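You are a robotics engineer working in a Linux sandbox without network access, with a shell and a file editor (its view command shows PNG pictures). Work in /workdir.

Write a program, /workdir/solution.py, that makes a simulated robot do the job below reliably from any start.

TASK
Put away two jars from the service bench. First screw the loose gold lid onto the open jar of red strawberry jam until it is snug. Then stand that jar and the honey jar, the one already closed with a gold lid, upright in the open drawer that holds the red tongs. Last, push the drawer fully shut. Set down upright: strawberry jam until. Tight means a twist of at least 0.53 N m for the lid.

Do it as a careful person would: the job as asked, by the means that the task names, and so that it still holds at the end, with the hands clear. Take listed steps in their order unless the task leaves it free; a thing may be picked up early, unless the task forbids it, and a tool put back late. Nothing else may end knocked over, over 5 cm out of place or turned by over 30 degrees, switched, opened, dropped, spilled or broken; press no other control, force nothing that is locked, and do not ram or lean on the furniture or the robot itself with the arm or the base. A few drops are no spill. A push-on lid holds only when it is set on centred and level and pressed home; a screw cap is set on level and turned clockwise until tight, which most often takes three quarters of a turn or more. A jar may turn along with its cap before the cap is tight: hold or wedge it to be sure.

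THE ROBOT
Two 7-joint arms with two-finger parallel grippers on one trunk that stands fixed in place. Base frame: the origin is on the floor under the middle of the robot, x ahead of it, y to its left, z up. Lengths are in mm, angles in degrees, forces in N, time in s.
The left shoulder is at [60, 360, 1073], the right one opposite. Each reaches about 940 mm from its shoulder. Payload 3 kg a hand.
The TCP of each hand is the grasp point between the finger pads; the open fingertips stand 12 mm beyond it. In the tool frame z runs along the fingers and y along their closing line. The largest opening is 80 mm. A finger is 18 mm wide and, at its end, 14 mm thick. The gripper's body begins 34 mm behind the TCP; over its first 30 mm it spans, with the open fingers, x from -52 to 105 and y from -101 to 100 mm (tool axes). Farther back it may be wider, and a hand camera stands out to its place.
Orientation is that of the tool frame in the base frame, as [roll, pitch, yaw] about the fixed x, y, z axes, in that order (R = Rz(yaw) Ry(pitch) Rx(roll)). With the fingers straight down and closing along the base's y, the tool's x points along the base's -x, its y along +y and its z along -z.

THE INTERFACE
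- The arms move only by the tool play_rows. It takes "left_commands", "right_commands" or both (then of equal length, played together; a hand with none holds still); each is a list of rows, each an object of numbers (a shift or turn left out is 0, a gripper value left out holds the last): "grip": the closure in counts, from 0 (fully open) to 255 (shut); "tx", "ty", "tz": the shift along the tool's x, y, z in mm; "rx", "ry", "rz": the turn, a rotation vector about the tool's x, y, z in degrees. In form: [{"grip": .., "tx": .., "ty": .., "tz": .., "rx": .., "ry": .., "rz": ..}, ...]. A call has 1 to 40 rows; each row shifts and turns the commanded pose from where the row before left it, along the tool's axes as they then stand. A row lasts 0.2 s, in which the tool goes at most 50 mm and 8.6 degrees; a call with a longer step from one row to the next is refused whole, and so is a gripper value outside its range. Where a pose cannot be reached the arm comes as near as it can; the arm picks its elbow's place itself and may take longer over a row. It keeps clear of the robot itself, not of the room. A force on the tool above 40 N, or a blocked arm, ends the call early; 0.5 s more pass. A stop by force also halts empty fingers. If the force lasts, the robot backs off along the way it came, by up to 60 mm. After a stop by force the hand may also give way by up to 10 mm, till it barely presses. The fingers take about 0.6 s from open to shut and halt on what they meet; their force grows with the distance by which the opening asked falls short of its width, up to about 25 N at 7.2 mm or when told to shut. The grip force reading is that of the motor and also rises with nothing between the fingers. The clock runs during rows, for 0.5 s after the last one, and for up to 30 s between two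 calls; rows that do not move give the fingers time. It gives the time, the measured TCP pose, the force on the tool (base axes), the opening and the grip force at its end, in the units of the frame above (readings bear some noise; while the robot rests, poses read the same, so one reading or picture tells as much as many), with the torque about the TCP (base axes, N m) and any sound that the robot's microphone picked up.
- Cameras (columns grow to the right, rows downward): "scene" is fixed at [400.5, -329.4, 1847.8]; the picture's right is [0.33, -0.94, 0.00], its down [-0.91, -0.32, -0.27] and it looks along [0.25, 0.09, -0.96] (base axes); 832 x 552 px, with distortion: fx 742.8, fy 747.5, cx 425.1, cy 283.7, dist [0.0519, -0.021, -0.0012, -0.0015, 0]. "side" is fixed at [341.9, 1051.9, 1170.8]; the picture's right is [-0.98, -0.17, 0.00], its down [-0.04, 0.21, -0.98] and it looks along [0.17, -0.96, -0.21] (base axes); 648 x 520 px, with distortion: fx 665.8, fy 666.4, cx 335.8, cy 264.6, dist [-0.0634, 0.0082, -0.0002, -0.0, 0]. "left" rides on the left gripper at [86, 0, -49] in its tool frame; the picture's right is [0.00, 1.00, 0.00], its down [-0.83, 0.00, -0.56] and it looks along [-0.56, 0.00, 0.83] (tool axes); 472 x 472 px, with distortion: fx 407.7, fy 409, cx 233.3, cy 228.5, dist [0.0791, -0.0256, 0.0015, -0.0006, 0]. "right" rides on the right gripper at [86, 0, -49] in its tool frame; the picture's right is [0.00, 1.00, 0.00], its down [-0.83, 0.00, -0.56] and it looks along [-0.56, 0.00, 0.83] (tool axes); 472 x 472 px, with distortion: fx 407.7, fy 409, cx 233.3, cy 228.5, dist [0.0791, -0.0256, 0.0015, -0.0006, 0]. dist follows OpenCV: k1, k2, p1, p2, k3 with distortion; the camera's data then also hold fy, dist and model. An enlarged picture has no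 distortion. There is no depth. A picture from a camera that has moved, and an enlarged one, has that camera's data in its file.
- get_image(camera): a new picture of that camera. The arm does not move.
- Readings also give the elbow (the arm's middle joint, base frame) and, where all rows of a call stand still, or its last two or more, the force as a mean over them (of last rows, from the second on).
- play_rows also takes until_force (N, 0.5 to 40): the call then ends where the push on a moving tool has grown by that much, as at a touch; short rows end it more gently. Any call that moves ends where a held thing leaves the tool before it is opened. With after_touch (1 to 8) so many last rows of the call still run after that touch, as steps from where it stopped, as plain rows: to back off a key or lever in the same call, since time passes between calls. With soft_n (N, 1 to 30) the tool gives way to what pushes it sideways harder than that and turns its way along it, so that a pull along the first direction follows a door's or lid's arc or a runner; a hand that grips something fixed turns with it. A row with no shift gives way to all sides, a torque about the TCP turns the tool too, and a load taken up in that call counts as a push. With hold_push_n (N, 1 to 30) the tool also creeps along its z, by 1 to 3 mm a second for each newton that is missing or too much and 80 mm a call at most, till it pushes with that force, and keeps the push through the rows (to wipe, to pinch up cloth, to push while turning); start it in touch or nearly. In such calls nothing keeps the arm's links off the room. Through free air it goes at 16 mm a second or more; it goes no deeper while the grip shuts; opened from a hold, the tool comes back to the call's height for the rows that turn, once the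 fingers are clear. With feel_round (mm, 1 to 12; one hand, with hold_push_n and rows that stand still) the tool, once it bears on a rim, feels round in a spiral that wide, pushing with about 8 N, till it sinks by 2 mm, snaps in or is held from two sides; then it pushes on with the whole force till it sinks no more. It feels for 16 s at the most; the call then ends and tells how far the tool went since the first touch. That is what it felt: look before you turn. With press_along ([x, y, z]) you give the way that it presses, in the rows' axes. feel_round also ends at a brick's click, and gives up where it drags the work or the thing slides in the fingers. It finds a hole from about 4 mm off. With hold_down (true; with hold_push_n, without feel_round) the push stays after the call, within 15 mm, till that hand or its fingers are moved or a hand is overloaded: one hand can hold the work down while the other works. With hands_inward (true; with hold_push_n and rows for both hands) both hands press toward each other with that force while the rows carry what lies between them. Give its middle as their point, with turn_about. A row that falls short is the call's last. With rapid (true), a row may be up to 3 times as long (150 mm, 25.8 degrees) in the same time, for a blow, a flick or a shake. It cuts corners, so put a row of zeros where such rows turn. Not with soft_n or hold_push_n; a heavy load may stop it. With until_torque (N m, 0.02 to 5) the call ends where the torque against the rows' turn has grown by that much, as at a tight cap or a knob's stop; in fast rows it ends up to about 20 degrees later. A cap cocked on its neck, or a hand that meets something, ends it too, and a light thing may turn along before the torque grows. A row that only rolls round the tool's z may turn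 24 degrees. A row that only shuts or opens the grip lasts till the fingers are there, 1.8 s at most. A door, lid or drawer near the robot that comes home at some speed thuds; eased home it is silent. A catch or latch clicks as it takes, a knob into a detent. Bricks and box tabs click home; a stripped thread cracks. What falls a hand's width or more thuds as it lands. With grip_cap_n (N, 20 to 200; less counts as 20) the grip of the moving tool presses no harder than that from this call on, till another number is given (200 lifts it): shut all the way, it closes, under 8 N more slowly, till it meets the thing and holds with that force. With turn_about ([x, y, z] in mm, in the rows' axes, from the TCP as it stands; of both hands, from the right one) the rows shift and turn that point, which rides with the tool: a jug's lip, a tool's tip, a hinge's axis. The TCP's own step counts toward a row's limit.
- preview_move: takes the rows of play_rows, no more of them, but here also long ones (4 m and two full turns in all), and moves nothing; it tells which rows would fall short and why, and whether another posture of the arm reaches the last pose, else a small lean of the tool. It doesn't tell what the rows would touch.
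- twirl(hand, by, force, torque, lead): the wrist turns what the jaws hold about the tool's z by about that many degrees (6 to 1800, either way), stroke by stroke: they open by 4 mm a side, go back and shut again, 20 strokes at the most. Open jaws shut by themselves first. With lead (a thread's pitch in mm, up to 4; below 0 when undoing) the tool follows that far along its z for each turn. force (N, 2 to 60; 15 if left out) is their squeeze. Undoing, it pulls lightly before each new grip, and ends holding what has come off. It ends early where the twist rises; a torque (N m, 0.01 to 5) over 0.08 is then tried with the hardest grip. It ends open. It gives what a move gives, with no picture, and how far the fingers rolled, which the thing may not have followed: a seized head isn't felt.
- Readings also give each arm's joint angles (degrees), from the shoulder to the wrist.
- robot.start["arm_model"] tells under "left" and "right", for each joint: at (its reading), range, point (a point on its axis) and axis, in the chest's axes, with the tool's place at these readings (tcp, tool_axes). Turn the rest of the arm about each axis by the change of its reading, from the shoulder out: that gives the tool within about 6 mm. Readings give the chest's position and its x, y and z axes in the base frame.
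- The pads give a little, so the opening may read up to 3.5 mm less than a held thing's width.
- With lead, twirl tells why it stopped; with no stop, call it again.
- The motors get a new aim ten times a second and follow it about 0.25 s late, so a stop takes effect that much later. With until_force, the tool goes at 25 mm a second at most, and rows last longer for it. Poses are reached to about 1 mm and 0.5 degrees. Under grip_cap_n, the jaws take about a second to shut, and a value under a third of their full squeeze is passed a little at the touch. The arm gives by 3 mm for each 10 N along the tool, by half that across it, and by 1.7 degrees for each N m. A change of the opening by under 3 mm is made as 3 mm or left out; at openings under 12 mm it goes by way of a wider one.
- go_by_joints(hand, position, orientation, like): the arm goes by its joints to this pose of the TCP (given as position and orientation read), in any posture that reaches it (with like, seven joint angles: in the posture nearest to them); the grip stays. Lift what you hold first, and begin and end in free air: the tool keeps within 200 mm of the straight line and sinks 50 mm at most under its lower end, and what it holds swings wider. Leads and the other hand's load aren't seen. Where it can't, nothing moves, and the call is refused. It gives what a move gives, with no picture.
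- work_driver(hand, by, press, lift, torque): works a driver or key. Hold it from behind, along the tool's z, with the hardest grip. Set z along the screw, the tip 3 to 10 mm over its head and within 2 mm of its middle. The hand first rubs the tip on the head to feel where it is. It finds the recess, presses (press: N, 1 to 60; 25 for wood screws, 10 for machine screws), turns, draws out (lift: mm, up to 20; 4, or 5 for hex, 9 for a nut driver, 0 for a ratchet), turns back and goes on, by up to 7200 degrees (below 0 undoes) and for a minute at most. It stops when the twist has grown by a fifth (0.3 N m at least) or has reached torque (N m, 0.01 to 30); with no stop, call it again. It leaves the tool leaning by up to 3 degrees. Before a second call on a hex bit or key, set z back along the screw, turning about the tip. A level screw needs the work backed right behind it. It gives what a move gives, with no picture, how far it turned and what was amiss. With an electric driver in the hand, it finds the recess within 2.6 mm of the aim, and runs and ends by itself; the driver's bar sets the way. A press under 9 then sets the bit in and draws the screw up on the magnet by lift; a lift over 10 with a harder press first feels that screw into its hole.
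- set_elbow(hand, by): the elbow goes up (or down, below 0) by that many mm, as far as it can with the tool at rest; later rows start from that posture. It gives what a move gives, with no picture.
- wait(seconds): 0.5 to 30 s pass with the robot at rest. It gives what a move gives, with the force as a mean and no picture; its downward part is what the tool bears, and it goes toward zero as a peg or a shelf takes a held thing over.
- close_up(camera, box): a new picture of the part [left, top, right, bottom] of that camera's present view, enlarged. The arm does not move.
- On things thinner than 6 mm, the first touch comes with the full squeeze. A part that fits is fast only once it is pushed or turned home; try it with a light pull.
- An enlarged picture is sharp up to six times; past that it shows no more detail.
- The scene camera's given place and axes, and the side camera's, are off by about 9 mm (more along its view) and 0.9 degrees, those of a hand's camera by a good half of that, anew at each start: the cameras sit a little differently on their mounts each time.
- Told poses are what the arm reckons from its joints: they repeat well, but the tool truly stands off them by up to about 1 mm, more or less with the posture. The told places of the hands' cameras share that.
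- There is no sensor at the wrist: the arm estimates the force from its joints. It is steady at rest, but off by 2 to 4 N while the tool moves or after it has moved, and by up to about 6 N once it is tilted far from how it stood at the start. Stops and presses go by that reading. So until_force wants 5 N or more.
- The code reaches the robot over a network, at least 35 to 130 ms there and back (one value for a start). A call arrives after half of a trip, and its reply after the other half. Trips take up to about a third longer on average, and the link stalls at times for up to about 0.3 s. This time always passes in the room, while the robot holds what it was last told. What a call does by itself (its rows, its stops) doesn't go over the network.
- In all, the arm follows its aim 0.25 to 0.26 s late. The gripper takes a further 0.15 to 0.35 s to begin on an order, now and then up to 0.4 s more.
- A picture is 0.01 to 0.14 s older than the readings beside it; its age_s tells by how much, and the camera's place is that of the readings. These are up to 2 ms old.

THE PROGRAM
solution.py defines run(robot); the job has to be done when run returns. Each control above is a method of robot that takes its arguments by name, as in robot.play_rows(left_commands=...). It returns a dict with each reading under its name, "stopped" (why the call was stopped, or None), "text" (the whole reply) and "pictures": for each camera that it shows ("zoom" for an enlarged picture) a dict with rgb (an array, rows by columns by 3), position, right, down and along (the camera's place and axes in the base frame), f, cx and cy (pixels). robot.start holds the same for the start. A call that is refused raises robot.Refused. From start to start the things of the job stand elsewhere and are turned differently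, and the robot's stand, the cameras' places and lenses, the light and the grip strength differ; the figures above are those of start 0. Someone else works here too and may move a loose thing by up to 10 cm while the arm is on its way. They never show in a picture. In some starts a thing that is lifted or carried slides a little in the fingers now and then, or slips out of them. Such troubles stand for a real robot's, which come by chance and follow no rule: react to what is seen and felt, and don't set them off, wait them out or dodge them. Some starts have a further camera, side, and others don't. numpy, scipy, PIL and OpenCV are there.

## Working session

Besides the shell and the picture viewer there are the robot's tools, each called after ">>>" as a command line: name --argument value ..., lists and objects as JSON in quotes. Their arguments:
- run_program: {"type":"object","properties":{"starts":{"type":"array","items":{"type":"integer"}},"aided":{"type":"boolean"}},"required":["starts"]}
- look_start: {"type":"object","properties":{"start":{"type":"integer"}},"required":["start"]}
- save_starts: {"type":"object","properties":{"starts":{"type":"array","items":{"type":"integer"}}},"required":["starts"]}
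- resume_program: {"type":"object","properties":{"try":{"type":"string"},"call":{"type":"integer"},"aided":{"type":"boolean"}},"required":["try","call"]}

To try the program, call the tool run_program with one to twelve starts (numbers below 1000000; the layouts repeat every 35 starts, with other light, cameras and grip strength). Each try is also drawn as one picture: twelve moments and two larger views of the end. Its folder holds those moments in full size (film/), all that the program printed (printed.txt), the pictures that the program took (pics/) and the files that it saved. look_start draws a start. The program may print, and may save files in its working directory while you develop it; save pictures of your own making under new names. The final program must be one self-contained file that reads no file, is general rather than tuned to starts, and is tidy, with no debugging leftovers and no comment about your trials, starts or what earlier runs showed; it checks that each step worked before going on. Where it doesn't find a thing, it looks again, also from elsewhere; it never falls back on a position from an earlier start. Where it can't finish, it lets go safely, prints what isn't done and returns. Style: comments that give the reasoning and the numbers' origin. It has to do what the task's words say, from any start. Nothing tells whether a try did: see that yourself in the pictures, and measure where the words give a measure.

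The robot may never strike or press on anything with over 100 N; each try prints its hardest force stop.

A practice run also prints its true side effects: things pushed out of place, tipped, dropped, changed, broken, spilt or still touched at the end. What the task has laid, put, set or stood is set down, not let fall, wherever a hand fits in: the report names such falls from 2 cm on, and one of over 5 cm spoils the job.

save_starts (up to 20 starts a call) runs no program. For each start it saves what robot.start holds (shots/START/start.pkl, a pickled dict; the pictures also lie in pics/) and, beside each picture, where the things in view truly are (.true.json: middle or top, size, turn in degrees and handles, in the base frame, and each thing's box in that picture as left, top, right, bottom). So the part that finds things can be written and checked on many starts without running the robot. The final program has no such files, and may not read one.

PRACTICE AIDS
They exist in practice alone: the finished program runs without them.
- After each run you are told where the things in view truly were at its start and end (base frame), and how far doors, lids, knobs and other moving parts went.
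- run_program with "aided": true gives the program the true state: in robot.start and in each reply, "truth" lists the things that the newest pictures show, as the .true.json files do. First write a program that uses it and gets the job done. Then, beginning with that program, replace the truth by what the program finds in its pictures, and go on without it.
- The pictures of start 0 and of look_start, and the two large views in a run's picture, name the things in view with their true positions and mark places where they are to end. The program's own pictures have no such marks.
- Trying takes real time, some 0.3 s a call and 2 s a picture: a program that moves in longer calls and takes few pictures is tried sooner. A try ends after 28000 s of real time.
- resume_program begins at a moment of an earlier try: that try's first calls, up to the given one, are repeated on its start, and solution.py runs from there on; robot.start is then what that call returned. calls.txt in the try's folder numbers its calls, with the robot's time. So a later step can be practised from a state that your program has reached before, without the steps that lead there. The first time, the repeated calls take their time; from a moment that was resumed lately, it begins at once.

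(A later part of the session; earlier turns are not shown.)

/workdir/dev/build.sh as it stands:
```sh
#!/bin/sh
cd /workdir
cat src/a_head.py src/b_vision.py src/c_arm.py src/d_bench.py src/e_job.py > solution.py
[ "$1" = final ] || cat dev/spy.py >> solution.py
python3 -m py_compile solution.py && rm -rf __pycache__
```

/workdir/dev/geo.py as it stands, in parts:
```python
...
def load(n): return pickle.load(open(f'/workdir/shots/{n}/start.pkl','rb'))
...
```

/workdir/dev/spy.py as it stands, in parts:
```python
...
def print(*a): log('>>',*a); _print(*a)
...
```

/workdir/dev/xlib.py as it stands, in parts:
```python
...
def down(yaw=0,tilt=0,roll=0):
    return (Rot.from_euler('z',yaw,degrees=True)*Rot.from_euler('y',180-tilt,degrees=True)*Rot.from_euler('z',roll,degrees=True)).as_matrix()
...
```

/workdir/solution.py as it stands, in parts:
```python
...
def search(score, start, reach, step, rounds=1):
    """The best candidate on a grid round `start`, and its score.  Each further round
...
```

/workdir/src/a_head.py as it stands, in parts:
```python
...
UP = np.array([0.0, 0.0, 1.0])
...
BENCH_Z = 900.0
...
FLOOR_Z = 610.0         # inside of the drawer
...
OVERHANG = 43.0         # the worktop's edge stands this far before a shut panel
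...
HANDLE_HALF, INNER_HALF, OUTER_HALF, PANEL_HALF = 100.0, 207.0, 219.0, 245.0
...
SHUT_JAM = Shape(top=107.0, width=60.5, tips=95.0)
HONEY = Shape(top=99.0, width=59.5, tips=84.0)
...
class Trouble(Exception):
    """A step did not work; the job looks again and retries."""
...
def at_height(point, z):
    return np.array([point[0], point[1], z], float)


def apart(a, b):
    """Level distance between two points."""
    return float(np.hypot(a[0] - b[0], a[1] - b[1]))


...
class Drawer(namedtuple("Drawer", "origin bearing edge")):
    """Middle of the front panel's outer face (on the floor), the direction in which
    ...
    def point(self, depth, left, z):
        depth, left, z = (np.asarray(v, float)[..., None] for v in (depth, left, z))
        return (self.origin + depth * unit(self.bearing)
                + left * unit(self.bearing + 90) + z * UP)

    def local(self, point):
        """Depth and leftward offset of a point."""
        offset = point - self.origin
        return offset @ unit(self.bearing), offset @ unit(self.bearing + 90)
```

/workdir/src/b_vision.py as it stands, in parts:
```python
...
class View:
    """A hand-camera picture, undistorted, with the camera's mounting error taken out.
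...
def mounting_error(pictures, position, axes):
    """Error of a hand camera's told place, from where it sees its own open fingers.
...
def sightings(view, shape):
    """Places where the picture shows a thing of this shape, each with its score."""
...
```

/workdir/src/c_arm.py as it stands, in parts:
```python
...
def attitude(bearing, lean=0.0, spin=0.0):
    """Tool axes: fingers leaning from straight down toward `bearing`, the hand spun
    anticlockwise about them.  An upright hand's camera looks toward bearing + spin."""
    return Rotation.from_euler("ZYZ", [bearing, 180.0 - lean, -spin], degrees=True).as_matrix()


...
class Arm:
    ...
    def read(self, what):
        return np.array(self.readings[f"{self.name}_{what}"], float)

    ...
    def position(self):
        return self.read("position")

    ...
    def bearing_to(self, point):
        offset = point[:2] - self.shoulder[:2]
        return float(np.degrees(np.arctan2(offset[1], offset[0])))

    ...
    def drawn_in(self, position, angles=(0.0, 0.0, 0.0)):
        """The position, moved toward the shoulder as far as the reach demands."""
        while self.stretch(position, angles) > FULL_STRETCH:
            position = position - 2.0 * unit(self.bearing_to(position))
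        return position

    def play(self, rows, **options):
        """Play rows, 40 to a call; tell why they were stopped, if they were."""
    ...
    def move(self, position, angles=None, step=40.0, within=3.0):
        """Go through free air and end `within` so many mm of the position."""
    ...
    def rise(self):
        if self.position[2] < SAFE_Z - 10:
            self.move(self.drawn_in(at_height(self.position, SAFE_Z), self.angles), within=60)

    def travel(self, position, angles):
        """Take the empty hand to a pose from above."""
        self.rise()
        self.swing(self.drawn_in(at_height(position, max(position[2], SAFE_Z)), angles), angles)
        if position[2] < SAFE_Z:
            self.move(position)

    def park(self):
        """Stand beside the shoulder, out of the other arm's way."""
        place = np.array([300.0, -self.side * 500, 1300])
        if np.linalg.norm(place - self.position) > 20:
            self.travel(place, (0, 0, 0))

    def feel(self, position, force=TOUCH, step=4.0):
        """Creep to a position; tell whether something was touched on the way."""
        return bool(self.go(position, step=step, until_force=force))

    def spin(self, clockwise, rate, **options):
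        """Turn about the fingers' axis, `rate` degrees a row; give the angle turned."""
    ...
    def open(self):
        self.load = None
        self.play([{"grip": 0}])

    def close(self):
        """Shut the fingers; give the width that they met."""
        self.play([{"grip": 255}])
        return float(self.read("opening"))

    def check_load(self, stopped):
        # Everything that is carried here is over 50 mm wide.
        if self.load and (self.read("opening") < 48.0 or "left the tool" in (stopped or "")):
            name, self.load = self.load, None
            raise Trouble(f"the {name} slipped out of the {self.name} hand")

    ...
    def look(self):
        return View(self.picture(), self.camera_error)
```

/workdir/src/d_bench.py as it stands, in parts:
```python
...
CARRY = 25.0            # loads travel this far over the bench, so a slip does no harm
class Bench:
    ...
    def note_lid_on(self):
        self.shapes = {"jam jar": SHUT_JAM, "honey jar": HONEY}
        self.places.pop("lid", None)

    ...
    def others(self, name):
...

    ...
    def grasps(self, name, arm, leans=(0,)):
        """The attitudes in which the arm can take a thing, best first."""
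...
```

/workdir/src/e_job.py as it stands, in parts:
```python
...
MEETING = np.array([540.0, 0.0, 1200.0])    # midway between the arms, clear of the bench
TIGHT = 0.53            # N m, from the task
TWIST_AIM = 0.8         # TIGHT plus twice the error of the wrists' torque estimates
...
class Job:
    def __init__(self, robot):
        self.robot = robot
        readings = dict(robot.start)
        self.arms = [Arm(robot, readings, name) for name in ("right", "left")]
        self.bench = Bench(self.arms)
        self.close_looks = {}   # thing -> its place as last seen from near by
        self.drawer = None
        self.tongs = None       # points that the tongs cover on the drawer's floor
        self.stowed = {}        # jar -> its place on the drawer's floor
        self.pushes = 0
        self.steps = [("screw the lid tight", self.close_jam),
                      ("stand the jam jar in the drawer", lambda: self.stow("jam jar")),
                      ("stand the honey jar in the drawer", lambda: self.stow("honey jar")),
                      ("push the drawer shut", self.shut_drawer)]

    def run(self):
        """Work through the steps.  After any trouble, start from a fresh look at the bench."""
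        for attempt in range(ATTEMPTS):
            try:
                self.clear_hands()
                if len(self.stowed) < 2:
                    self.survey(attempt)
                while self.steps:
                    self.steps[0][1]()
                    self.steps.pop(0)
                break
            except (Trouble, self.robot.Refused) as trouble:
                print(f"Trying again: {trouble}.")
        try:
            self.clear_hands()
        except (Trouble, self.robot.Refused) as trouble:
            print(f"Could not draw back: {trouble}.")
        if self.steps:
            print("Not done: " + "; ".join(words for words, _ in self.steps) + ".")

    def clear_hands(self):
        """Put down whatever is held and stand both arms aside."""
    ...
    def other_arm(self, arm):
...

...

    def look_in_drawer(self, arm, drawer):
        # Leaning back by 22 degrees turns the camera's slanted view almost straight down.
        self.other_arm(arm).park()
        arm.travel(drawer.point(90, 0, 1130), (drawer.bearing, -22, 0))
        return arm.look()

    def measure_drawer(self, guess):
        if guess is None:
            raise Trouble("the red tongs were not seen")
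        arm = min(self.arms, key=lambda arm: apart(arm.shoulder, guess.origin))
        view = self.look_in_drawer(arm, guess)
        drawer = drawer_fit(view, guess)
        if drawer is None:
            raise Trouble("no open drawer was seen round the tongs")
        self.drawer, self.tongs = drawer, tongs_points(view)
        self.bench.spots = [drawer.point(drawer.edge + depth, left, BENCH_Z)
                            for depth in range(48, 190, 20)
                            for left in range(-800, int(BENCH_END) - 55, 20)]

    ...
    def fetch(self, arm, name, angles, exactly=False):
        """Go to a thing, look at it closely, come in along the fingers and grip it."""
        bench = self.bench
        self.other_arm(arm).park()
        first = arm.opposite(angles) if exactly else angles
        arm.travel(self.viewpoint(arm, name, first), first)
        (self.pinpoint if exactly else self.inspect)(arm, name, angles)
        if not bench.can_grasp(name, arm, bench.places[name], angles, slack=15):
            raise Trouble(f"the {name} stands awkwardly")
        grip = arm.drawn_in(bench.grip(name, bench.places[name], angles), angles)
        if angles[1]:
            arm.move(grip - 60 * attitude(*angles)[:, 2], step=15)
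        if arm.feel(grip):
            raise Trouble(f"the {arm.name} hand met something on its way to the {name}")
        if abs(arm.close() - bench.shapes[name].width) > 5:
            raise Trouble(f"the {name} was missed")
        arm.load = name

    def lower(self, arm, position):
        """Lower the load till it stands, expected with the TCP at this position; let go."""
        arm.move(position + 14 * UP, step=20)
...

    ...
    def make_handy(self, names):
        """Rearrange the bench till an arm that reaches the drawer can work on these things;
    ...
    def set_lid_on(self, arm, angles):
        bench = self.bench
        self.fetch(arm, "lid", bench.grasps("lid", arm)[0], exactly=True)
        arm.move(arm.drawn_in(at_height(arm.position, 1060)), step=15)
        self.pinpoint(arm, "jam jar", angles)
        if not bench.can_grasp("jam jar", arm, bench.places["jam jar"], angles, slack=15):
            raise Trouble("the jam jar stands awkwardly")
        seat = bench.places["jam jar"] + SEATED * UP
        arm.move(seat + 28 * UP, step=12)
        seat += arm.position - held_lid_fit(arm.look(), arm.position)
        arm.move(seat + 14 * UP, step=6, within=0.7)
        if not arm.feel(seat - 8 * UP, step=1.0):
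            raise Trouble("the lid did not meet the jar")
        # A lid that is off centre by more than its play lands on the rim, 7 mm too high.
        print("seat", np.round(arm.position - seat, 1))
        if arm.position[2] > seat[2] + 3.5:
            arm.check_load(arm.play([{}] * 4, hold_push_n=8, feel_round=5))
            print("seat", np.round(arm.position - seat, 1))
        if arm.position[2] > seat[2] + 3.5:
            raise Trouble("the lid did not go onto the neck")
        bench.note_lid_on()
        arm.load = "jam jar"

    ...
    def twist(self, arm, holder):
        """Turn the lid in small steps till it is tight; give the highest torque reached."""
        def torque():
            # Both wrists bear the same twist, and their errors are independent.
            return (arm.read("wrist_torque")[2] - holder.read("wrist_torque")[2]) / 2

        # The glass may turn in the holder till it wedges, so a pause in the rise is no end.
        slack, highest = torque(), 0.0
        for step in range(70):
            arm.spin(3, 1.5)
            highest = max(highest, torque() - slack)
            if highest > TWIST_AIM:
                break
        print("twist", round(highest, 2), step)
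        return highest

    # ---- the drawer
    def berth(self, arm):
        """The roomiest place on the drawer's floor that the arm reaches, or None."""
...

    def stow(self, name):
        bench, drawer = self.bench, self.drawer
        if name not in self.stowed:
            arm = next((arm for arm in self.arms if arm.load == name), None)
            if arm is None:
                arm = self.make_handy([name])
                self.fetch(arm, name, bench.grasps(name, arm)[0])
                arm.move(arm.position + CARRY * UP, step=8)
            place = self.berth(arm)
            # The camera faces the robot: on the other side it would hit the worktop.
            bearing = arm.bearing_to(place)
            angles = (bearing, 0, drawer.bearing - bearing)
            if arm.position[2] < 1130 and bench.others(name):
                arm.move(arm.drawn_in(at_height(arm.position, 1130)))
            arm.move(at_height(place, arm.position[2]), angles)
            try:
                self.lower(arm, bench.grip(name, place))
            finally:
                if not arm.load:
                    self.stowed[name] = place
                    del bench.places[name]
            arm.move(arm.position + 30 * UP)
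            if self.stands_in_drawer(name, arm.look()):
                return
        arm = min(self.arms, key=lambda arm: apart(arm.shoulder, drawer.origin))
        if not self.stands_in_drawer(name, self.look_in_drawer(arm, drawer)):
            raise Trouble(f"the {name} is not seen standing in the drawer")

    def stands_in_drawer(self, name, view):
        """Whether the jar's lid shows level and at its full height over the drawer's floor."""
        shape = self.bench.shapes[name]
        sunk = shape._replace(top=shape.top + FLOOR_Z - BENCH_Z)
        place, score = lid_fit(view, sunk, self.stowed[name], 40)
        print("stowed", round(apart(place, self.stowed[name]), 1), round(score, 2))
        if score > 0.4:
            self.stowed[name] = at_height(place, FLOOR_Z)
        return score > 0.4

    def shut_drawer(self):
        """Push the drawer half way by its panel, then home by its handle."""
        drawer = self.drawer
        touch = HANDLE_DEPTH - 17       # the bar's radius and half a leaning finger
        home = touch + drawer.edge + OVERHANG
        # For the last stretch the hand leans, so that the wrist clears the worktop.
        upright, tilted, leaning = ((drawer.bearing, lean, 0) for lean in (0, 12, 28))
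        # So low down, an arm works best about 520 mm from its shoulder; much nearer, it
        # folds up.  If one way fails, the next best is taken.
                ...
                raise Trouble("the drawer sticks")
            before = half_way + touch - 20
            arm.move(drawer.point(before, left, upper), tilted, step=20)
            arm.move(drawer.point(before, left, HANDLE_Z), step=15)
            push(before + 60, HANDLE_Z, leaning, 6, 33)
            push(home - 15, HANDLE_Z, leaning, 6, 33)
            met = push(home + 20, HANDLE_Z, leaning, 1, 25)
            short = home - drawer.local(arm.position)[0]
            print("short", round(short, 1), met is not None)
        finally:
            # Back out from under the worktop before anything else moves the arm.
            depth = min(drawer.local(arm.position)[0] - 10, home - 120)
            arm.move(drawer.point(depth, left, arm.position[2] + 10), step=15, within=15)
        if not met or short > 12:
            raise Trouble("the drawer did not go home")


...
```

>>> resume_program --try "012_start62" --call 86 --aided true

```text
start 62: the program crashed; ended at 246 s after 37 calls; force stops 0; side effects: honey tipped; honey was dropped, not set down; honey/cap was dropped, not set down; honey jar was let fall 44 cm into its place; picture: runs/020_start62/film.png
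truly, at the start (base frame, mm): strawberry jam jar middle [737.0, -128.0, 951.0], turned 147.0 degrees; second left service bench drawer inside top [751.0, -23.0, 610.0], turned -90.0 degrees; honey jar middle [642.0, 115.0, 948.0], turned 51.0 degrees; second left service bench drawer middle [679.0, -23.0, 626.0], slid to 240.0 (shut 0.0, open 655.0); lid middle [642.0, 115.0, 992.0], turned 51.0 degrees; lid middle [680.0, -232.0, 907.0], turned -90.0 degrees
truly, at the end (base frame, mm): strawberry jam jar middle [462.0, -94.0, 661.0], turned -171.0 degrees; second left service bench drawer inside top [748.0, -23.0, 610.0], turned -90.0 degrees; honey jar middle [553.0, -185.0, 661.0], turned -121.0 degrees; second left service bench drawer middle [676.0, -23.0, 626.0], slid to 242.6 (shut 0.0, open 655.0)
truly, parts that move: second left service bench drawer slides from 0 (shut) to 655 (open) mm: 240 at the start, 240 to 242.7 on the way, 242.6 at the end
True
True [493.5 166.3 675.4]
[{'name': 'honey jar', 'centre': [488.0, 92.0, 645.0], 'size': [70.0, 70.0, 96.0], 'yaw': 83.0, 'tilt': 90, 'foot_top_z': [595.0, 695.0]}, {'name': 'lid', 'centre': [444.0, 97.0, 645.0], 'size': [60.0, 59.0, 14.0], 'yaw': 83.0, 'tilt': 90, 'foot_top_z': [603.0, 687.0]}, {'name': 'lid', 'centre': [470.0, -89.0, 710.0], 'size': [61.0, 61.0, 14.0], 'yaw': 180.0, 'tilt': 0, 'foot_top_z': [703.0, 717.0]}]
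False 67.5
[{'name': 'honey jar', 'centre': [540.0, -2.0, 1144.0], 'size': [70.0, 70.0, 96.0], 'yaw': 135.0, 'tilt': 2, 'foot_top_z': [1095.0, 1194.0]}, {'name': 'lid', 'centre': [540.0, -1.0, 1189.0], 'size': [60.0, 59.0, 14.0], 'yaw': 135.0, 'tilt': 2, 'foot_top_z': [1181.0, 1197.0]}, {'name': 'lid', 'centre': [470.0, -89.0, 710.0], 'size': [61.0, 61.0, 14.0], 'yaw': 180.0, 'tilt': 0, 'foot_top_z': [703.0, 717.0]}]
True 0.0
Traceback (most recent call last):
  File "solution.py", line 1229, in run
    try: _run(Spy(robot))
         ~~~~^^^^^^^^^^^^
  File "solution.py", line 1181, in run
    oth.move(at_height(place,1200),(b,0,-b)); job.lower(oth,job.bench.grip('honey jar',place)); oth.move(oth.position+30*UP); oth.look(); oth.park()
    ~~~~~~~~^^^^^^^^^^^^^^^^^^^^^^^^^^^^^^^^
  File "solution.py", line 507, in move
    stopped = self.go(position, angles, step)
  File "solution.py", line 499, in go
    self.check_load(stopped)
    ~~~~~~~~~~~~~~~^^^^^^^^^
  File "solution.py", line 579, in check_load
    raise Trouble(f"the {name} slipped out of the {self.name} hand")
<run_path>.Trouble: the honey jar slipped out of the right hand
```

```bash
cd /workdir; cut -c1-200 runs/020_start62/log.txt | tail -22; tail -16 runs/020_start62/calls.txt
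```

```text
   207.1 l move [461.1, 92.7, 722.6] [179.9, -10.1, -6.8] F [0.8, -0.1, 0.1] Tz -0.02 op 80.1 0.0 q [44, 34, -9, 140, -2, -3, -146]  
   208.7 l move [479.7, 93.0, 702.1] [180.0, -10.1, -6.4] F [-1.2, 1.0, 1.4] Tz -0.06 op 80.1 0.0 q [42, 39, -8, 136, -3, -3, -146]  
   212.2 l feel [488.1, 91.9, 653.3] [180.0, -10.1, -6.4] F [0.7, 0.6, 1.8] Tz 0.06 op 80.1 0.2 q [40, 48, -7, 130, -4, -6, -145]  
   213.9 l close [488.2, 92.2, 653.4] [179.7, -9.8, -6.5] F [0.6, -0.9, 1.2] Tz -0.02 op 67.5 25.9 q [39, 48, -6, 130, -4, -6, -146]  hon[489, 92, 644]y84t91
>> False 67.5
   215.8 l move [478.8, 92.8, 701.4] [-179.6, -10.0, -6.6] F [0.5, -2.1, -4.5] Tz 0.09 op 67.5 26.3 q [42, 39, -8, 136, -5, -3, -144]  hon[479, 93, 692]y85t91
   217.8 l move [456.1, 91.5, 759.9] [179.8, -10.2, -6.6] F [0.4, -1.0, -4.6] Tz -0.04 op 67.5 25.8 q [46, 27, -11, 143, -1, 0, -147]  hon[456, 92, 751]y85t91
   222.0 l move [447.5, 91.6, 1200.1] [-180.0, -10.1, -6.1] F [1.9, -0.1, -4.3] Tz -0.08 op 67.3 26.1 q [55, -22, -15, 124, -12, 69, -142]  hon[448, 91, 1190]y82t88
  PIC 1 left look 
   225.3 l swing [540.7, 7.8, 1144.9] [-179.8, 80.1, 90.5] F [-2.2, -1.2, -3.3] Tz 0.45 op 67.3 25.3 q [30, 0, -9, 126, 94, 66, -125]  hon[541, -2, 1144]y135t2
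   228.5 r swing<travel [539.9, 0.3, 1279.9] [-179.9, -0.2, -8.0] F [1.1, 0.1, 0.3] Tz -0.03 op 80.1 0.1 q [34, 10, 3, 74, 0, 95, -134]  hon[540, -2, 1144]y135t2
  PIC 2 right look 
>> [{'name': 'honey jar', 'centre': [540.0, -2.0, 1144.0], 'size': [70.0, 70.0, 96.0], 'yaw': 135.0, 'tilt': 2, 'foot_top_z': [1095.0, 1194.0]}, {'name': 'lid', 'centre': [540.0, -1.0, 1189.0], 'size'
   229.6 r move [539.9, -1.5, 1233.9] [179.9, 0.3, -8.1] F [1.1, -1.0, 0.5] Tz -0.06 op 80.1 0.0 q [33, 7, 3, 84, 0, 87, -134]  hon[540, -3, 1144]y135t2
   232.0 r feel [540.7, -1.0, 1215.1] [-179.6, 0.2, -8.2] F [0.4, -0.4, 1.7] Tz -0.13 op 79.9 0.1 q [33, 7, 3, 88, 0, 84, -134] STOP  the force on the tool changed by as much as was asked (hand on the
   233.7 r close [539.9, -1.1, 1214.1] [179.9, 0.0, -8.4] F [1.8, 0.8, -0.6] Tz -0.12 op 0.0 19.9 q [33, 7, 3, 88, 0, 84, -134]  hon[540, -3, 1142]y135t2
>> True 0.0
   234.7 l open [540.5, 7.5, 1143.1] [-178.6, 80.5, 91.5] F [0.4, 0.5, 2.4] Tz 0.29 op 80.1 0.0 q [30, 0, -9, 126, 94, 67, -125]  heard: thud str[462, -94, 661]y-171t0 hon[552, -192, 664]y-118t173 lid
   237.1 l move [539.7, 148.0, 1143.0] [179.1, 79.9, 89.4] F [-0.3, -0.7, 2.8] Tz 0.23 op 80.1 0.0 q [20, -5, -17, 132, 82, 80, -126]  hon[553, -185, 661]y-121t180
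   238.0 l move<rise<travel<park [539.9, 147.7, 1199.9] [-179.8, 79.8, 90.0] F [-0.9, -0.9, 0.4] Tz 0.24 op 80.1 0.1 q [20, -9, -17, 129, 80, 80, -118]  
   240.9 l swing<travel<park [299.6, 500.3, 1300.3] [-179.9, -0.1, 180.0] F [-0.5, 0.9, 1.6] Tz -0.1 op 80.1 0.0 q [-31, -46, 0, 124, 0, 101, -31]  
   246.3 r move [469.7, 47.2, 1201.9] [-179.9, 0.2, -179.7] F [1.3, -0.3, -0.4] Tz -0.09 op 0.0 20.8 q [40, 2, 4, 95, 0, 81, 44]  
108 213.9 s play_rows
109 215.8 s play_rows
110 217.8 s play_rows
111 222.0 s play_rows
112 222.0 s get_image
113 225.3 s go_by_joints
114 228.5 s go_by_joints
115 228.6 s get_image
116 229.6 s play_rows
117 232.0 s play_rows
118 233.7 s play_rows
119 234.7 s play_rows
120 237.1 s play_rows
121 238.0 s play_rows
122 240.9 s go_by_joints
123 246.3 s play_rows
```

```bash
cd /workdir; cat > dev/t5.py <<'E'
def run(robot):
    job=Job(robot); d=Drawer(np.array([386.,-23.,0]),0.,201.)
    for a in job.arms: a.camera_error=np.zeros(4)
    arm=job.arms[1]; oth=job.arms[0]; arm.angles=np.array([-90.,80,0])
    ang=(90,25,0); f=attitude(*ang)[:,2]; g=np.array([540,-3,1195.])
    oth.travel(g-90*f,ang); met=oth.feel(g); print(met,oth.position)
    w=oth.close(); print(w)
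    if abs(w-59)>4: return
    oth.load='honey jar'
    arm.open(); arm.move(arm.position+[0,140,0],step=20); arm.park()
    spot=np.array([680.,-100,900]); grip=spot+[0,0,99]
    oth.move(at_height(grip,1195)); job.lower(oth,grip); oth.rise(); oth.look()
    job.bench.places={'honey jar':spot}; job.drawer=d; job.tongs=np.array([[600.,0,620]]); job.stowed={'jam jar':np.array([470.,-89,610])}
    job.stow('honey jar'); job.shut_drawer(); job.clear_hands()
E
cat src/a_head.py src/b_vision.py src/c_arm.py src/d_bench.py src/e_job.py dev/t5.py dev/spy.py > solution.py; python3 -m py_compile solution.py; rm -rf __pycache__
```

```text
(no output)
```

>>> resume_program --try "020_start62" --call 113 --aided true

```text
start 62: the program crashed; ended at 268 s after 23 calls; force stops 0; side effects: honey/cap was dropped, not set down; picture: runs/021_start62/film.png
truly, at the start (base frame, mm): strawberry jam jar middle [737.0, -128.0, 951.0], turned 147.0 degrees; second left service bench drawer inside top [751.0, -23.0, 610.0], turned -90.0 degrees; honey jar middle [642.0, 115.0, 948.0], turned 51.0 degrees; second left service bench drawer middle [679.0, -23.0, 626.0], slid to 240.0 (shut 0.0, open 655.0); lid middle [642.0, 115.0, 992.0], turned 51.0 degrees; lid middle [680.0, -232.0, 907.0], turned -90.0 degrees
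truly, at the end (base frame, mm): strawberry jam jar middle [470.0, -89.0, 661.0], turned -167.0 degrees; second left service bench drawer inside top [748.0, -23.0, 610.0], turned -90.0 degrees; honey jar middle [677.0, -108.0, 948.0], turned 137.0 degrees; second left service bench drawer middle [676.0, -23.0, 626.0], slid to 242.7 (shut 0.0, open 655.0); lid middle [677.0, -108.0, 992.0], turned 137.0 degrees; toast rack middle [915.0, -2.0, 960.0], turned -90.0 degrees; toaster browning dial middle [1022.0, 40.0, 938.0], turned to 100.0 degrees (shut 0.0, open 250.0); top left service bench drawer middle [919.0, -23.0, 768.0], slid to 0.0 (shut 0.0, open 655.0); lid middle [470.0, -89.0, 710.0], turned 180.0 degrees; toaster cancel button middle [1025.0, 100.0, 938.0], slid to -0.0 (shut 0.0, open 2.0)
truly, parts that move: second left service bench drawer slides from 0 (shut) to 655 (open) mm: 240 at the start, 240 to 242.7 on the way, 242.7 at the end; top left service bench drawer slides from 0 (shut) to 655 (open) mm: 0 at the start, 0 to 0 on the way, 0 at the end; toaster browning dial turns from 0 (shut) to 250 (open) degrees: 100 at the start, 100 to 100 on the way, 100 at the end; toaster cancel button slides from 0 (shut) to 2 (open) mm: -0 at the start, -0 to -0 on the way, -0 at the end; sandwich press switch turns from -7 (shut) to 7 (open) degrees: -7 at the start, -7 to -7 on the way, -7 at the end; sandwich press lid turns from 0 (shut) to 100 (open) degrees: -0 at the start, -0 to -0 on the way, -0 at the end
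False [ 540.    -3.3 1194.9]
58.3
Traceback (most recent call last):
  File "solution.py", line 1213, in run
    try: _run(Spy(robot))
         ~~~~^^^^^^^^^^^^
  File "solution.py", line 1165, in run
    job.stow('honey jar'); job.shut_drawer(); job.clear_hands()
    ~~~~~~~~^^^^^^^^^^^^^
  File "solution.py", line 1071, in stow
    self.fetch(arm, name, bench.grasps(name, arm)[0])
    ~~~~~~~~~~^^^^^^^^^^^^^^^^^^^^^^^^^^^^^^^^^^^^^^^
  File "solution.py", line 916, in fetch
    (self.pinpoint if exactly else self.inspect)(arm, name, angles)
    ~~~~~~~~~~~~~~~~~~~~~~~~~~~~~~~~~~~~~~~~~~~~^^^^^^^^^^^^^^^^^^^
  File "solution.py", line 896, in inspect
    if apart(self.sight(arm, name), known) < 20:
             ~~~~~~~~~~^^^^^^^^^^^
  File "solution.py", line 880, in sight
    raise Trouble(f"the {name} is no longer where it was")
<run_path>.Trouble: the honey jar is no longer where it was
```

```bash
cd /workdir; cut -c1-220 runs/021_start62/log.txt | head -16; tail -16 runs/021_start62/calls.txt; cat > dev/t6.py <<'E'
def run(robot):
    job=Job(robot); job.arms[0].angles=np.array([90.,25,0])
    job.bench.note_lid_on(); job.stowed={'jam jar':np.array([470.,-89,610])}; job.steps=job.steps[2:]
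    job.run()
E
cat src/a_head.py src/b_vision.py src/c_arm.py src/d_bench.py src/e_job.py dev/t6.py dev/spy.py > solution.py; python3 -m py_compile solution.py; rm -rf __pycache__
```

```text
   228.4 r swing<travel [540.4, -42.0, 1276.2] [179.9, 25.0, -90.1] F [1.7, -0.7, -0.5] Tz -0.03 op 80.1 0.1 q [21, -4, 4, 98, 23, 75, -67]  str[470, -89, 661]y-167t0 hon[540, -7, 1140]y135t5 lid[470, -89, 710]y180t0
   234.7 r feel [540.0, -3.3, 1194.9] [179.9, 25.0, -90.1] F [1.7, -0.5, 0.9] Tz -0.07 op 80.1 0.0 q [23, -1, 7, 107, 24, 63, -67]  
>> False [ 540.    -3.3 1194.9]
   236.5 r close [540.4, -3.2, 1194.7] [179.9, 25.0, -90.1] F [2.0, -0.2, 1.6] Tz -0.07 op 58.3 26.1 q [23, -1, 7, 107, 24, 63, -68]  
>> 58.3
   237.5 l open [540.4, 7.9, 1145.3] [179.6, 79.9, 89.7] F [-0.9, 0.9, 0.4] Tz 0.27 op 80.1 0.0 q [31, 0, -10, 126, 94, 66, -125]  hon[540, -7, 1138]y135t5
   239.9 l move [540.6, 147.6, 1145.0] [179.7, 79.9, 89.8] F [-0.6, 1.0, 0.1] Tz 0.31 op 80.1 0.1 q [22, -5, -19, 132, 82, 80, -125]  hon[539, -6, 1139]y135t5
   241.0 l move<rise<travel<park [540.3, 148.2, 1201.0] [179.4, 80.1, 89.1] F [-0.3, 1.0, 1.8] Tz 0.15 op 80.1 0.0 q [22, -9, -18, 129, 80, 80, -118]  hon[538, -6, 1139]y135t5
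   243.8 l swing<travel<park [299.9, 500.0, 1300.5] [180.0, -0.1, -179.6] F [1.3, 0.3, -0.3] Tz 0.0 op 80.1 0.0 q [-31, -46, 0, 124, 0, 101, -30]  hon[538, -7, 1139]y136t5
   246.9 r move [680.4, -100.5, 1196.8] [-179.7, 25.1, -89.9] F [1.3, -0.2, -6.3] Tz -0.08 op 58.3 25.8 q [14, 15, 1, 83, 24, 74, -78]  hon[679, -104, 1142]y136t4
   250.7 r move<lower [679.1, -99.9, 1013.4] [179.9, 24.8, -90.0] F [1.3, 0.0, -2.9] Tz -0.1 op 58.1 26.0 q [17, 21, 0, 101, 29, 53, -89]  hon[677, -104, 959]y137t5
   253.8 r feel<lower [679.6, -100.6, 1004.4] [-180.0, 25.0, -90.0] F [1.3, -1.0, -2.2] Tz -0.15 op 58.1 26.0 q [17, 21, 0, 101, 30, 52, -89] STOP  the force on the tool changed by as much as was asked; the commanded pos
   255.0 r open<lower [679.7, -100.6, 1004.5] [-180.0, 25.0, -90.0] F [1.0, -0.5, 0.6] Tz -0.15 op 80.1 0.0 q [17, 21, 0, 101, 30, 52, -89]  hon[677, -108, 948]y137t0
   257.0 r move<lower [680.1, -125.8, 1058.9] [180.0, 24.9, -90.0] F [1.2, -0.5, 0.0] Tz -0.15 op 80.1 0.0 q [15, 17, 0, 100, 28, 58, -88]  
   258.7 r move<rise [679.0, -126.0, 1199.7] [180.0, 24.9, -90.0] F [1.0, -0.9, -0.7] Tz -0.12 op 80.1 0.1 q [14, 14, 0, 84, 25, 76, -80]  
  PIC 0 right look 
121 246.9 s play_rows
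122 250.7 s play_rows
123 253.8 s play_rows
124 255.0 s play_rows
125 257.0 s play_rows
126 258.7 s play_rows
127 258.8 s get_image
128 261.5 s go_by_joints
129 263.1 s play_rows
130 263.8 s play_rows
131 263.9 s get_image
132 264.9 s play_rows
133 265.0 s get_image
134 266.7 s play_rows
135 266.8 s get_image
136 267.8 s play_rows
```

>>> resume_program --try "021_start62" --call 126 --aided true

```text
start 62: the program ran to its end; ended at 360 s after 48 calls; force stops 0; side effects: honey/cap was dropped, not set down; picture: runs/022_start62/film.png
truly, at the start (base frame, mm): strawberry jam jar middle [737.0, -128.0, 951.0], turned 147.0 degrees; second left service bench drawer inside top [751.0, -23.0, 610.0], turned -90.0 degrees; honey jar middle [642.0, 115.0, 948.0], turned 51.0 degrees; second left service bench drawer middle [679.0, -23.0, 626.0], slid to 240.0 (shut 0.0, open 655.0); lid middle [642.0, 115.0, 992.0], turned 51.0 degrees; lid middle [680.0, -232.0, 907.0], turned -90.0 degrees
truly, at the end (base frame, mm): strawberry jam jar middle [719.0, -89.0, 661.0], turned -166.0 degrees; honey jar middle [723.0, 35.0, 658.0], turned 113.0 degrees; second left service bench drawer middle [919.0, -23.0, 626.0], slid to -0.0 (shut 0.0, open 655.0)
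truly, parts that move: second left service bench drawer slides from 0 (shut) to 655 (open) mm: 240 at the start, -0 to 242.7 on the way, -0 at the end; top left service bench drawer slides from 0 (shut) to 655 (open) mm: 0 at the start, 0 to 0 on the way, 0 at the end; toaster browning dial turns from 0 (shut) to 250 (open) degrees: 100 at the start, 100 to 100 on the way, 100 at the end; toaster cancel button slides from 0 (shut) to 2 (open) mm: -0 at the start, -0 to -0 on the way, -0 at the end; sandwich press switch turns from -7 (shut) to 7 (open) degrees: -7 at the start, -7 to -7 on the way, -7 at the end; third left service bench drawer slides from 0 (shut) to 655 (open) mm: 0 at the start, 0 to 0 on the way, 0 at the end
stowed 2.4 0.75
short -0.8 True
```

```bash
cd /workdir; cp src/e_job.py dev/e_job_before.py; python3 - <<'E'
s=open('src/e_job.py').read()
def rep(a,b):
    global s
    assert s.count(a)==1,(s.count(a),a)
    s=s.replace(a,b)

rep('''        self.stowed = {}        # jar -> its place on the drawer's floor
''','''        self.stowed = {}        # jar -> its place on the drawer's floor
        self.under_way = None   # the jar that has left for the drawer but is not yet seen in it
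''')
rep('''                self.clear_hands()
                if len(self.stowed) < 2:
''','''                self.clear_hands()
                if self.under_way:
                    self.has_arrived(self.look_in_drawer(self.drawer))
                if len(self.stowed) < 2:
''')
rep('''    def look_in_drawer(self, arm, drawer):
        # Leaning back by 22 degrees turns the camera's slanted view almost straight down.
        self.other_arm(arm).park()
        arm.travel(drawer.point(90, 0, 1130), (drawer.bearing, -22, 0))
        return arm.look()
''','''    def look_in_drawer(self, drawer):
        arm = min(self.arms, key=lambda arm: apart(arm.shoulder, drawer.origin))
        # Leaning back by 22 degrees turns the camera's slanted view almost straight down.
        arm.travel(drawer.point(90, 0, 1130), (drawer.bearing, -22, 0))
        view = arm.look()
        arm.park()
        return view
''')
rep('''        arm = min(self.arms, key=lambda arm: apart(arm.shoulder, guess.origin))
        view = self.look_in_drawer(arm, guess)
''','''        view = self.look_in_drawer(guess)
''')
rep('''        print("seat", np.round(arm.position - seat, 1))
        if arm.position[2] > seat[2] + 3.5:
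            arm.check_load(arm.play([{}] * 4, hold_push_n=8, feel_round=5))
            print("seat", np.round(arm.position - seat, 1))
''','''        if arm.position[2] > seat[2] + 3.5:
            arm.check_load(arm.play([{}] * 4, hold_push_n=8, feel_round=5))
''')
rep('''        for step in range(70):
            arm.spin(3, 1.5)
            highest = max(highest, torque() - slack)
            if highest > TWIST_AIM:
                break
        print("twist", round(highest, 2), step)
        return highest
''','''        for _ in range(70):     # 210 degrees, which joint 7 has left
            try:
                arm.spin(3, 1.5)
            except Trouble:
                # The holder may not let go before the lid has been gripped again.
                arm.open()
                self.grip(arm, "jam jar")
            highest = max(highest, torque() - slack)
            if highest > TWIST_AIM:
                break
        return highest
''')
rep('''        if abs(arm.close() - bench.shapes[name].width) > 5:
            raise Trouble(f"the {name} was missed")
        arm.load = name
''','''        self.grip(arm, name)

    def grip(self, arm, name):
        # The pads give by up to 3.5 mm.
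        if abs(arm.close() - self.bench.shapes[name].width) > 5:
            raise Trouble(f"the {name} was missed")
        arm.load = name
''')
a=s.index('    def stow(self, name):'); b=s.index('    def shut_drawer(self):')
s=s[:a]+'''    def stow(self, name):
        if name in self.stowed:
            return
        bench = self.bench
        arm = next((arm for arm in self.arms if arm.load == name), None)
        if arm is None:
            arm = self.make_handy([name])
            self.fetch(arm, name, bench.grasps(name, arm)[0])
            arm.move(arm.position + CARRY * UP, step=8)
        place = self.berth(arm)
        # The camera faces the robot: on the other side it would hit the worktop.
        bearing = arm.bearing_to(place)
        angles = (bearing, 0, self.drawer.bearing - bearing)
        if arm.position[2] < OVER_JARS and bench.others(name):
            arm.move(arm.drawn_in(at_height(arm.position, OVER_JARS)))
        self.under_way = name
        arm.move(at_height(place, arm.position[2]), angles)
        self.lower(arm, bench.grip(name, place))
        arm.move(arm.position + 30 * UP)
        if not self.has_arrived(arm.look()):
            raise Trouble(f"the {name} is not seen standing in the drawer")

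    def has_arrived(self, view):
        """Whether the jar under way shows its lid level and at its full height over the
        drawer's floor; if so, it is noted as stowed."""
        name = self.under_way
        shape = self.bench.shapes[name]
        for place, score in sightings(view, shape._replace(top=shape.top + FLOOR_Z - BENCH_Z)):
            depth, left = self.drawer.local(place)
            if (score > 0.45 and 0 < depth < self.drawer.edge + OVERHANG and abs(left) < INNER_HALF
                    and all(apart(place, other) > 50 for other in self.stowed.values())):
                self.stowed[name], self.under_way = at_height(place, FLOOR_Z), None
                del self.bench.places[name]
                return True
        return False

'''+s[b:]
rep('''            print("short", round(short, 1), met is not None)
''','')
rep('''TIGHT = 0.53 ''','''OVER_JARS = 1130.0      # a jar that hangs from the TCP at this height clears a standing one
TIGHT = 0.53 ''')
open('src/e_job.py','w').write(s)
E
dev/build.sh final; cat > dev/v7.py <<'E'
import sys,pickle,glob,numpy as np
sys.path.insert(0,'/workdir'); import solution as S
from scipy.spatial.transform import Rotation
def errs(shots):
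    out={}
    for cam in('right','left'):
        ss=[s for s in shots if s['cam']==cam and 'survey' in s['tag'] and 'drawer' not in s['tag']][:3]
        st=ss[-1]['state']
        out[cam]=S.mounting_error([s['pic'] for s in ss],np.array(st[cam+'_position']),Rotation.from_euler('xyz',st[cam+'_orientation'],degrees=True).as_matrix())
    return out
for run in sorted(glob.glob('/workdir/runs/01[1-4]_*')):
    shots=pickle.load(open(run+'/shots.pkl','rb')); E=errs(shots); line=[]
    st=[s for s in shots if s['tag'].startswith('picture<look<stow') or s['tag']=='picture<look<look_in_drawer']
    for i,s in enumerate(st):
        sh=S.SHUT_JAM if (i==0 and '014' not in run) else S.HONEY
        f=S.sightings(S.View(s['pic'],E[s['cam']]),sh._replace(top=sh.top-290))
        line.append([(int(p[0]),int(p[1]),round(c,2)) for p,c in f])
    s=[s for s in shots if 'measure_drawer' in s['tag']][0]
    line.append([(int(p[0]),int(p[1]),round(c,2)) for p,c in S.sightings(S.View(s['pic'],E[s['cam']]),S.HONEY._replace(top=99-290))])
    print(run[14:],*line)
E
python3 dev/v7.py; rm -rf __pycache__
```

```text
011_start1 [(470, 13, 0.68)] [(475, 210, 0.7)] []
011_start11 [(467, 15, 0.64)] [(471, 226, 0.7)] []
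011_start12 [(473, 19, 0.71)] [(475, 217, 0.69)] []
011_start13 [(427, 261, 0.7)] [(426, 140, 0.68)] []
011_start15 [(474, 17, 0.7)] [(474, 215, 0.67)] []
011_start16 [(464, -81, 0.74)] [(469, 117, 0.7)] []
011_start2 [(423, 170, 0.69)] [(424, 361, 0.66)] []
011_start3 [(471, 16, 0.72)] [(474, 215, 0.71)] []
011_start5 [(472, 14, 0.65)] [(476, 214, 0.74)] []
011_start6 [(522, -130, 0.7)] [(521, 67, 0.68)] []
011_start7 [(375, 18, 0.7)] [(376, 221, 0.71)] []
011_start8 [(471, 18, 0.72)] [(472, 219, 0.64)] []
012_start52 [(526, -35, 0.7)] [(527, 163, 0.67)] []
012_start53 [(470, 14, 0.68)] [(473, 216, 0.71)] []
012_start54 [(526, -133, 0.71)] [(527, 64, 0.71)] []
012_start55 [(473, -89, 0.66)] [(476, 111, 0.64)] []
012_start56 [(470, 19, 0.69)] [(468, 137, 0.7)] []
012_start58 [(480, 14, 0.68)] [(479, 215, 0.66)] []
012_start59 [(475, 15, 0.69)] [(476, 214, 0.65)] []
012_start61 [(576, -80, 0.72)] [(578, 117, 0.74)] []
012_start62 [(471, -89, 0.71)] []
012_start63 [(471, 14, 0.73)] [(475, 215, 0.69)] []
012_start64 [(474, 20, 0.65)] [(477, 216, 0.61)] []
012_start66 [(524, -30, 0.7)] [(527, 169, 0.72)] []
013_start100 [(326, 273, 0.73)] [(409, 189, 0.69)] []
013_start67 [(525, -37, 0.62)] [(528, 160, 0.61)] []
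013_start68 [(517, 214, 0.66)] [(523, 96, 0.67)] []
013_start69 [(571, 22, 0.69)] [(573, 213, 0.66)] []
013_start70 [(476, -282, 0.64)] [(477, -161, 0.63)] []
013_start74 [(559, -461, 0.68)] [(642, -376, 0.67)] []
013_start79 [(471, 221, 0.65)] [(473, 361, 0.69)] []
013_start80 [(477, 119, 0.69)] [(476, 317, 0.74)] []
013_start84 [(568, 119, 0.65)] [(570, 318, 0.69)] []
013_start92 [(626, -237, 0.68)] [(627, -117, 0.67)] []
013_start95 [(569, -83, 0.73)] [(573, 116, 0.71)] []
013_start97 [(475, -83, 0.7)] [(476, 124, 0.64)] []
014_start0 [] []
014_start10 [] []
014_start14 [] []
014_start27 [] []
014_start30 [] [(805, 309, 0.32)]
014_start32 [] []
014_start33 [(559, 229, 0.36)] []
014_start7 [] []
```

```bash
cd /workdir; cat > dev/v8.py <<'E'
exec(open('/workdir/dev/v7.py').read().split('for run in')[0])
S.LEAST_SCORE=0.02
sh=S.HONEY._replace(top=99-290); sj=S.SHUT_JAM._replace(top=107-290)
for r in (0,14,30,32,33):
    shots=pickle.load(open(f'/workdir/runs/014_start{r}/shots.pkl','rb')); E=errs(shots); s=shots[-1]
    print(r,[(int(p[0]),int(p[1]),round(c,2)) for p,c in S.sightings(S.View(s['pic'],E[s['cam']]),sh)])
E=errs(pickle.load(open('/workdir/runs/012_start62/shots.pkl','rb')))
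for s in pickle.load(open('/workdir/runs/017_start62/shots.pkl','rb'))+pickle.load(open('/workdir/runs/020_start62/shots.pkl','rb'))[:1]:
    print([(int(p[0]),int(p[1]),round(c,2)) for p,c in S.sightings(S.View(s['pic'],E[s['cam']]),sj)])
# the jam jar in the drawer, as later surveys see it
for run in ('013_start67','013_start100','010_start30'):
    shots=pickle.load(open(f'/workdir/runs/{run}/shots.pkl','rb')); E=errs(shots)
    print(run,[[(int(p[0]),int(p[1]),round(c,2)) for p,c in S.sightings(S.View(s['pic'],E[s['cam']]),sj)] for s in shots[14:] if 'survey' in s['tag']])
E
python3 dev/v8.py; rm -rf __pycache__
```

```text
0 [(448, -246, 0.25), (834, -337, 0.16)]
14 []
30 [(394, 141, 0.18), (786, 336, 0.21)]
32 [(891, -103, 0.1)]
33 [(559, 229, 0.36), (888, 37, 0.22)]
[(468, -90, 0.47)]
[]
[]
013_start67 [[], [(524, -40, 0.35), (844, 240, 0.16)], [(525, -40, 0.29), (898, 546, 0.29), (1047, 542, 0.14)], [(1103, 701, 0.15), (954, 456, 0.16)], [(858, 586, 0.18), (975, 588, 0.27)], []]
013_start100 [[], [], [], [], [], [], [], [], [], [(370, 775, 0.09)], [], []]
010_start30 [[], [(1399, 174, 0.18)], [], [], [], [(451, 836, 0.18)], [(1300, 81, 0.04)], [(1301, 60, 0.08)], [], [], [], [(463, 888, 0.04)], [], [(593, 552, 0.24)]]
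```

```bash
cd /workdir; python3 - <<'E'
s=open('src/e_job.py').read()
a='''        for place, score in sightings(view, shape._replace(top=shape.top + FLOOR_Z - BENCH_Z)):
            depth, left = self.drawer.local(place)
            if (score > 0.45 and 0 < depth < self.drawer.edge + OVERHANG and abs(left) < INNER_HALF
'''
b='''        for place, _ in sightings(view, shape._replace(top=shape.top + FLOOR_Z - BENCH_Z)):
            depth, left = self.drawer.local(place)
            if (0 < depth < self.drawer.edge + OVERHANG and abs(left) < INNER_HALF
'''
assert a in s
open('src/e_job.py','w').write(s.replace(a,b))
E
dev/build.sh final; python3 - <<'E'
import ast,re,collections
src=open('/workdir/solution.py').read(); t=ast.parse(src)
names=collections.Counter(n.id for n in ast.walk(t) if isinstance(n,ast.Name) and isinstance(n.ctx,ast.Load))
attrs=collections.Counter(n.attr for n in ast.walk(t) if isinstance(n,ast.Attribute))
for n in ast.walk(t):
    if isinstance(n,ast.Name) and isinstance(n.ctx,ast.Store) and not names[n.id] and n.id!='_': print('unused',n.id,n.lineno)
    if isinstance(n,ast.FunctionDef) and not names[n.name] and not attrs[n.name]: print('unused def',n.name)
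print([ (i+1,len(l)) for i,l in enumerate(src.split('\n')) if len(l)>100])
print([l for l in src.split('\n') if re.search(r'print\(|open\(.+\)|trial|truth',l)])
E
```

```text
unused def __init__
unused def __init__
unused def __init__
unused def __init__
unused HANDLE_HALF 34
[(348, 103), (357, 101), (359, 105), (496, 101), (525, 103), (691, 106), (875, 102), (894, 102)]
['    def open(self):', '        trial, shifts = copy.copy(self), []', '            unhandy = [name for name in names if not trial.is_handy(name, arm)]', '            shift = trial.next_shift(unhandy[0], arm)', '            trial.places = {**trial.places, shift.name: shift.spot}', '                print(f"Trying again: {trouble}.")', '            print(f"Could not draw back: {trouble}.")', '            print("Not done: " + "; ".join(words for words, _ in self.steps) + ".")']
```

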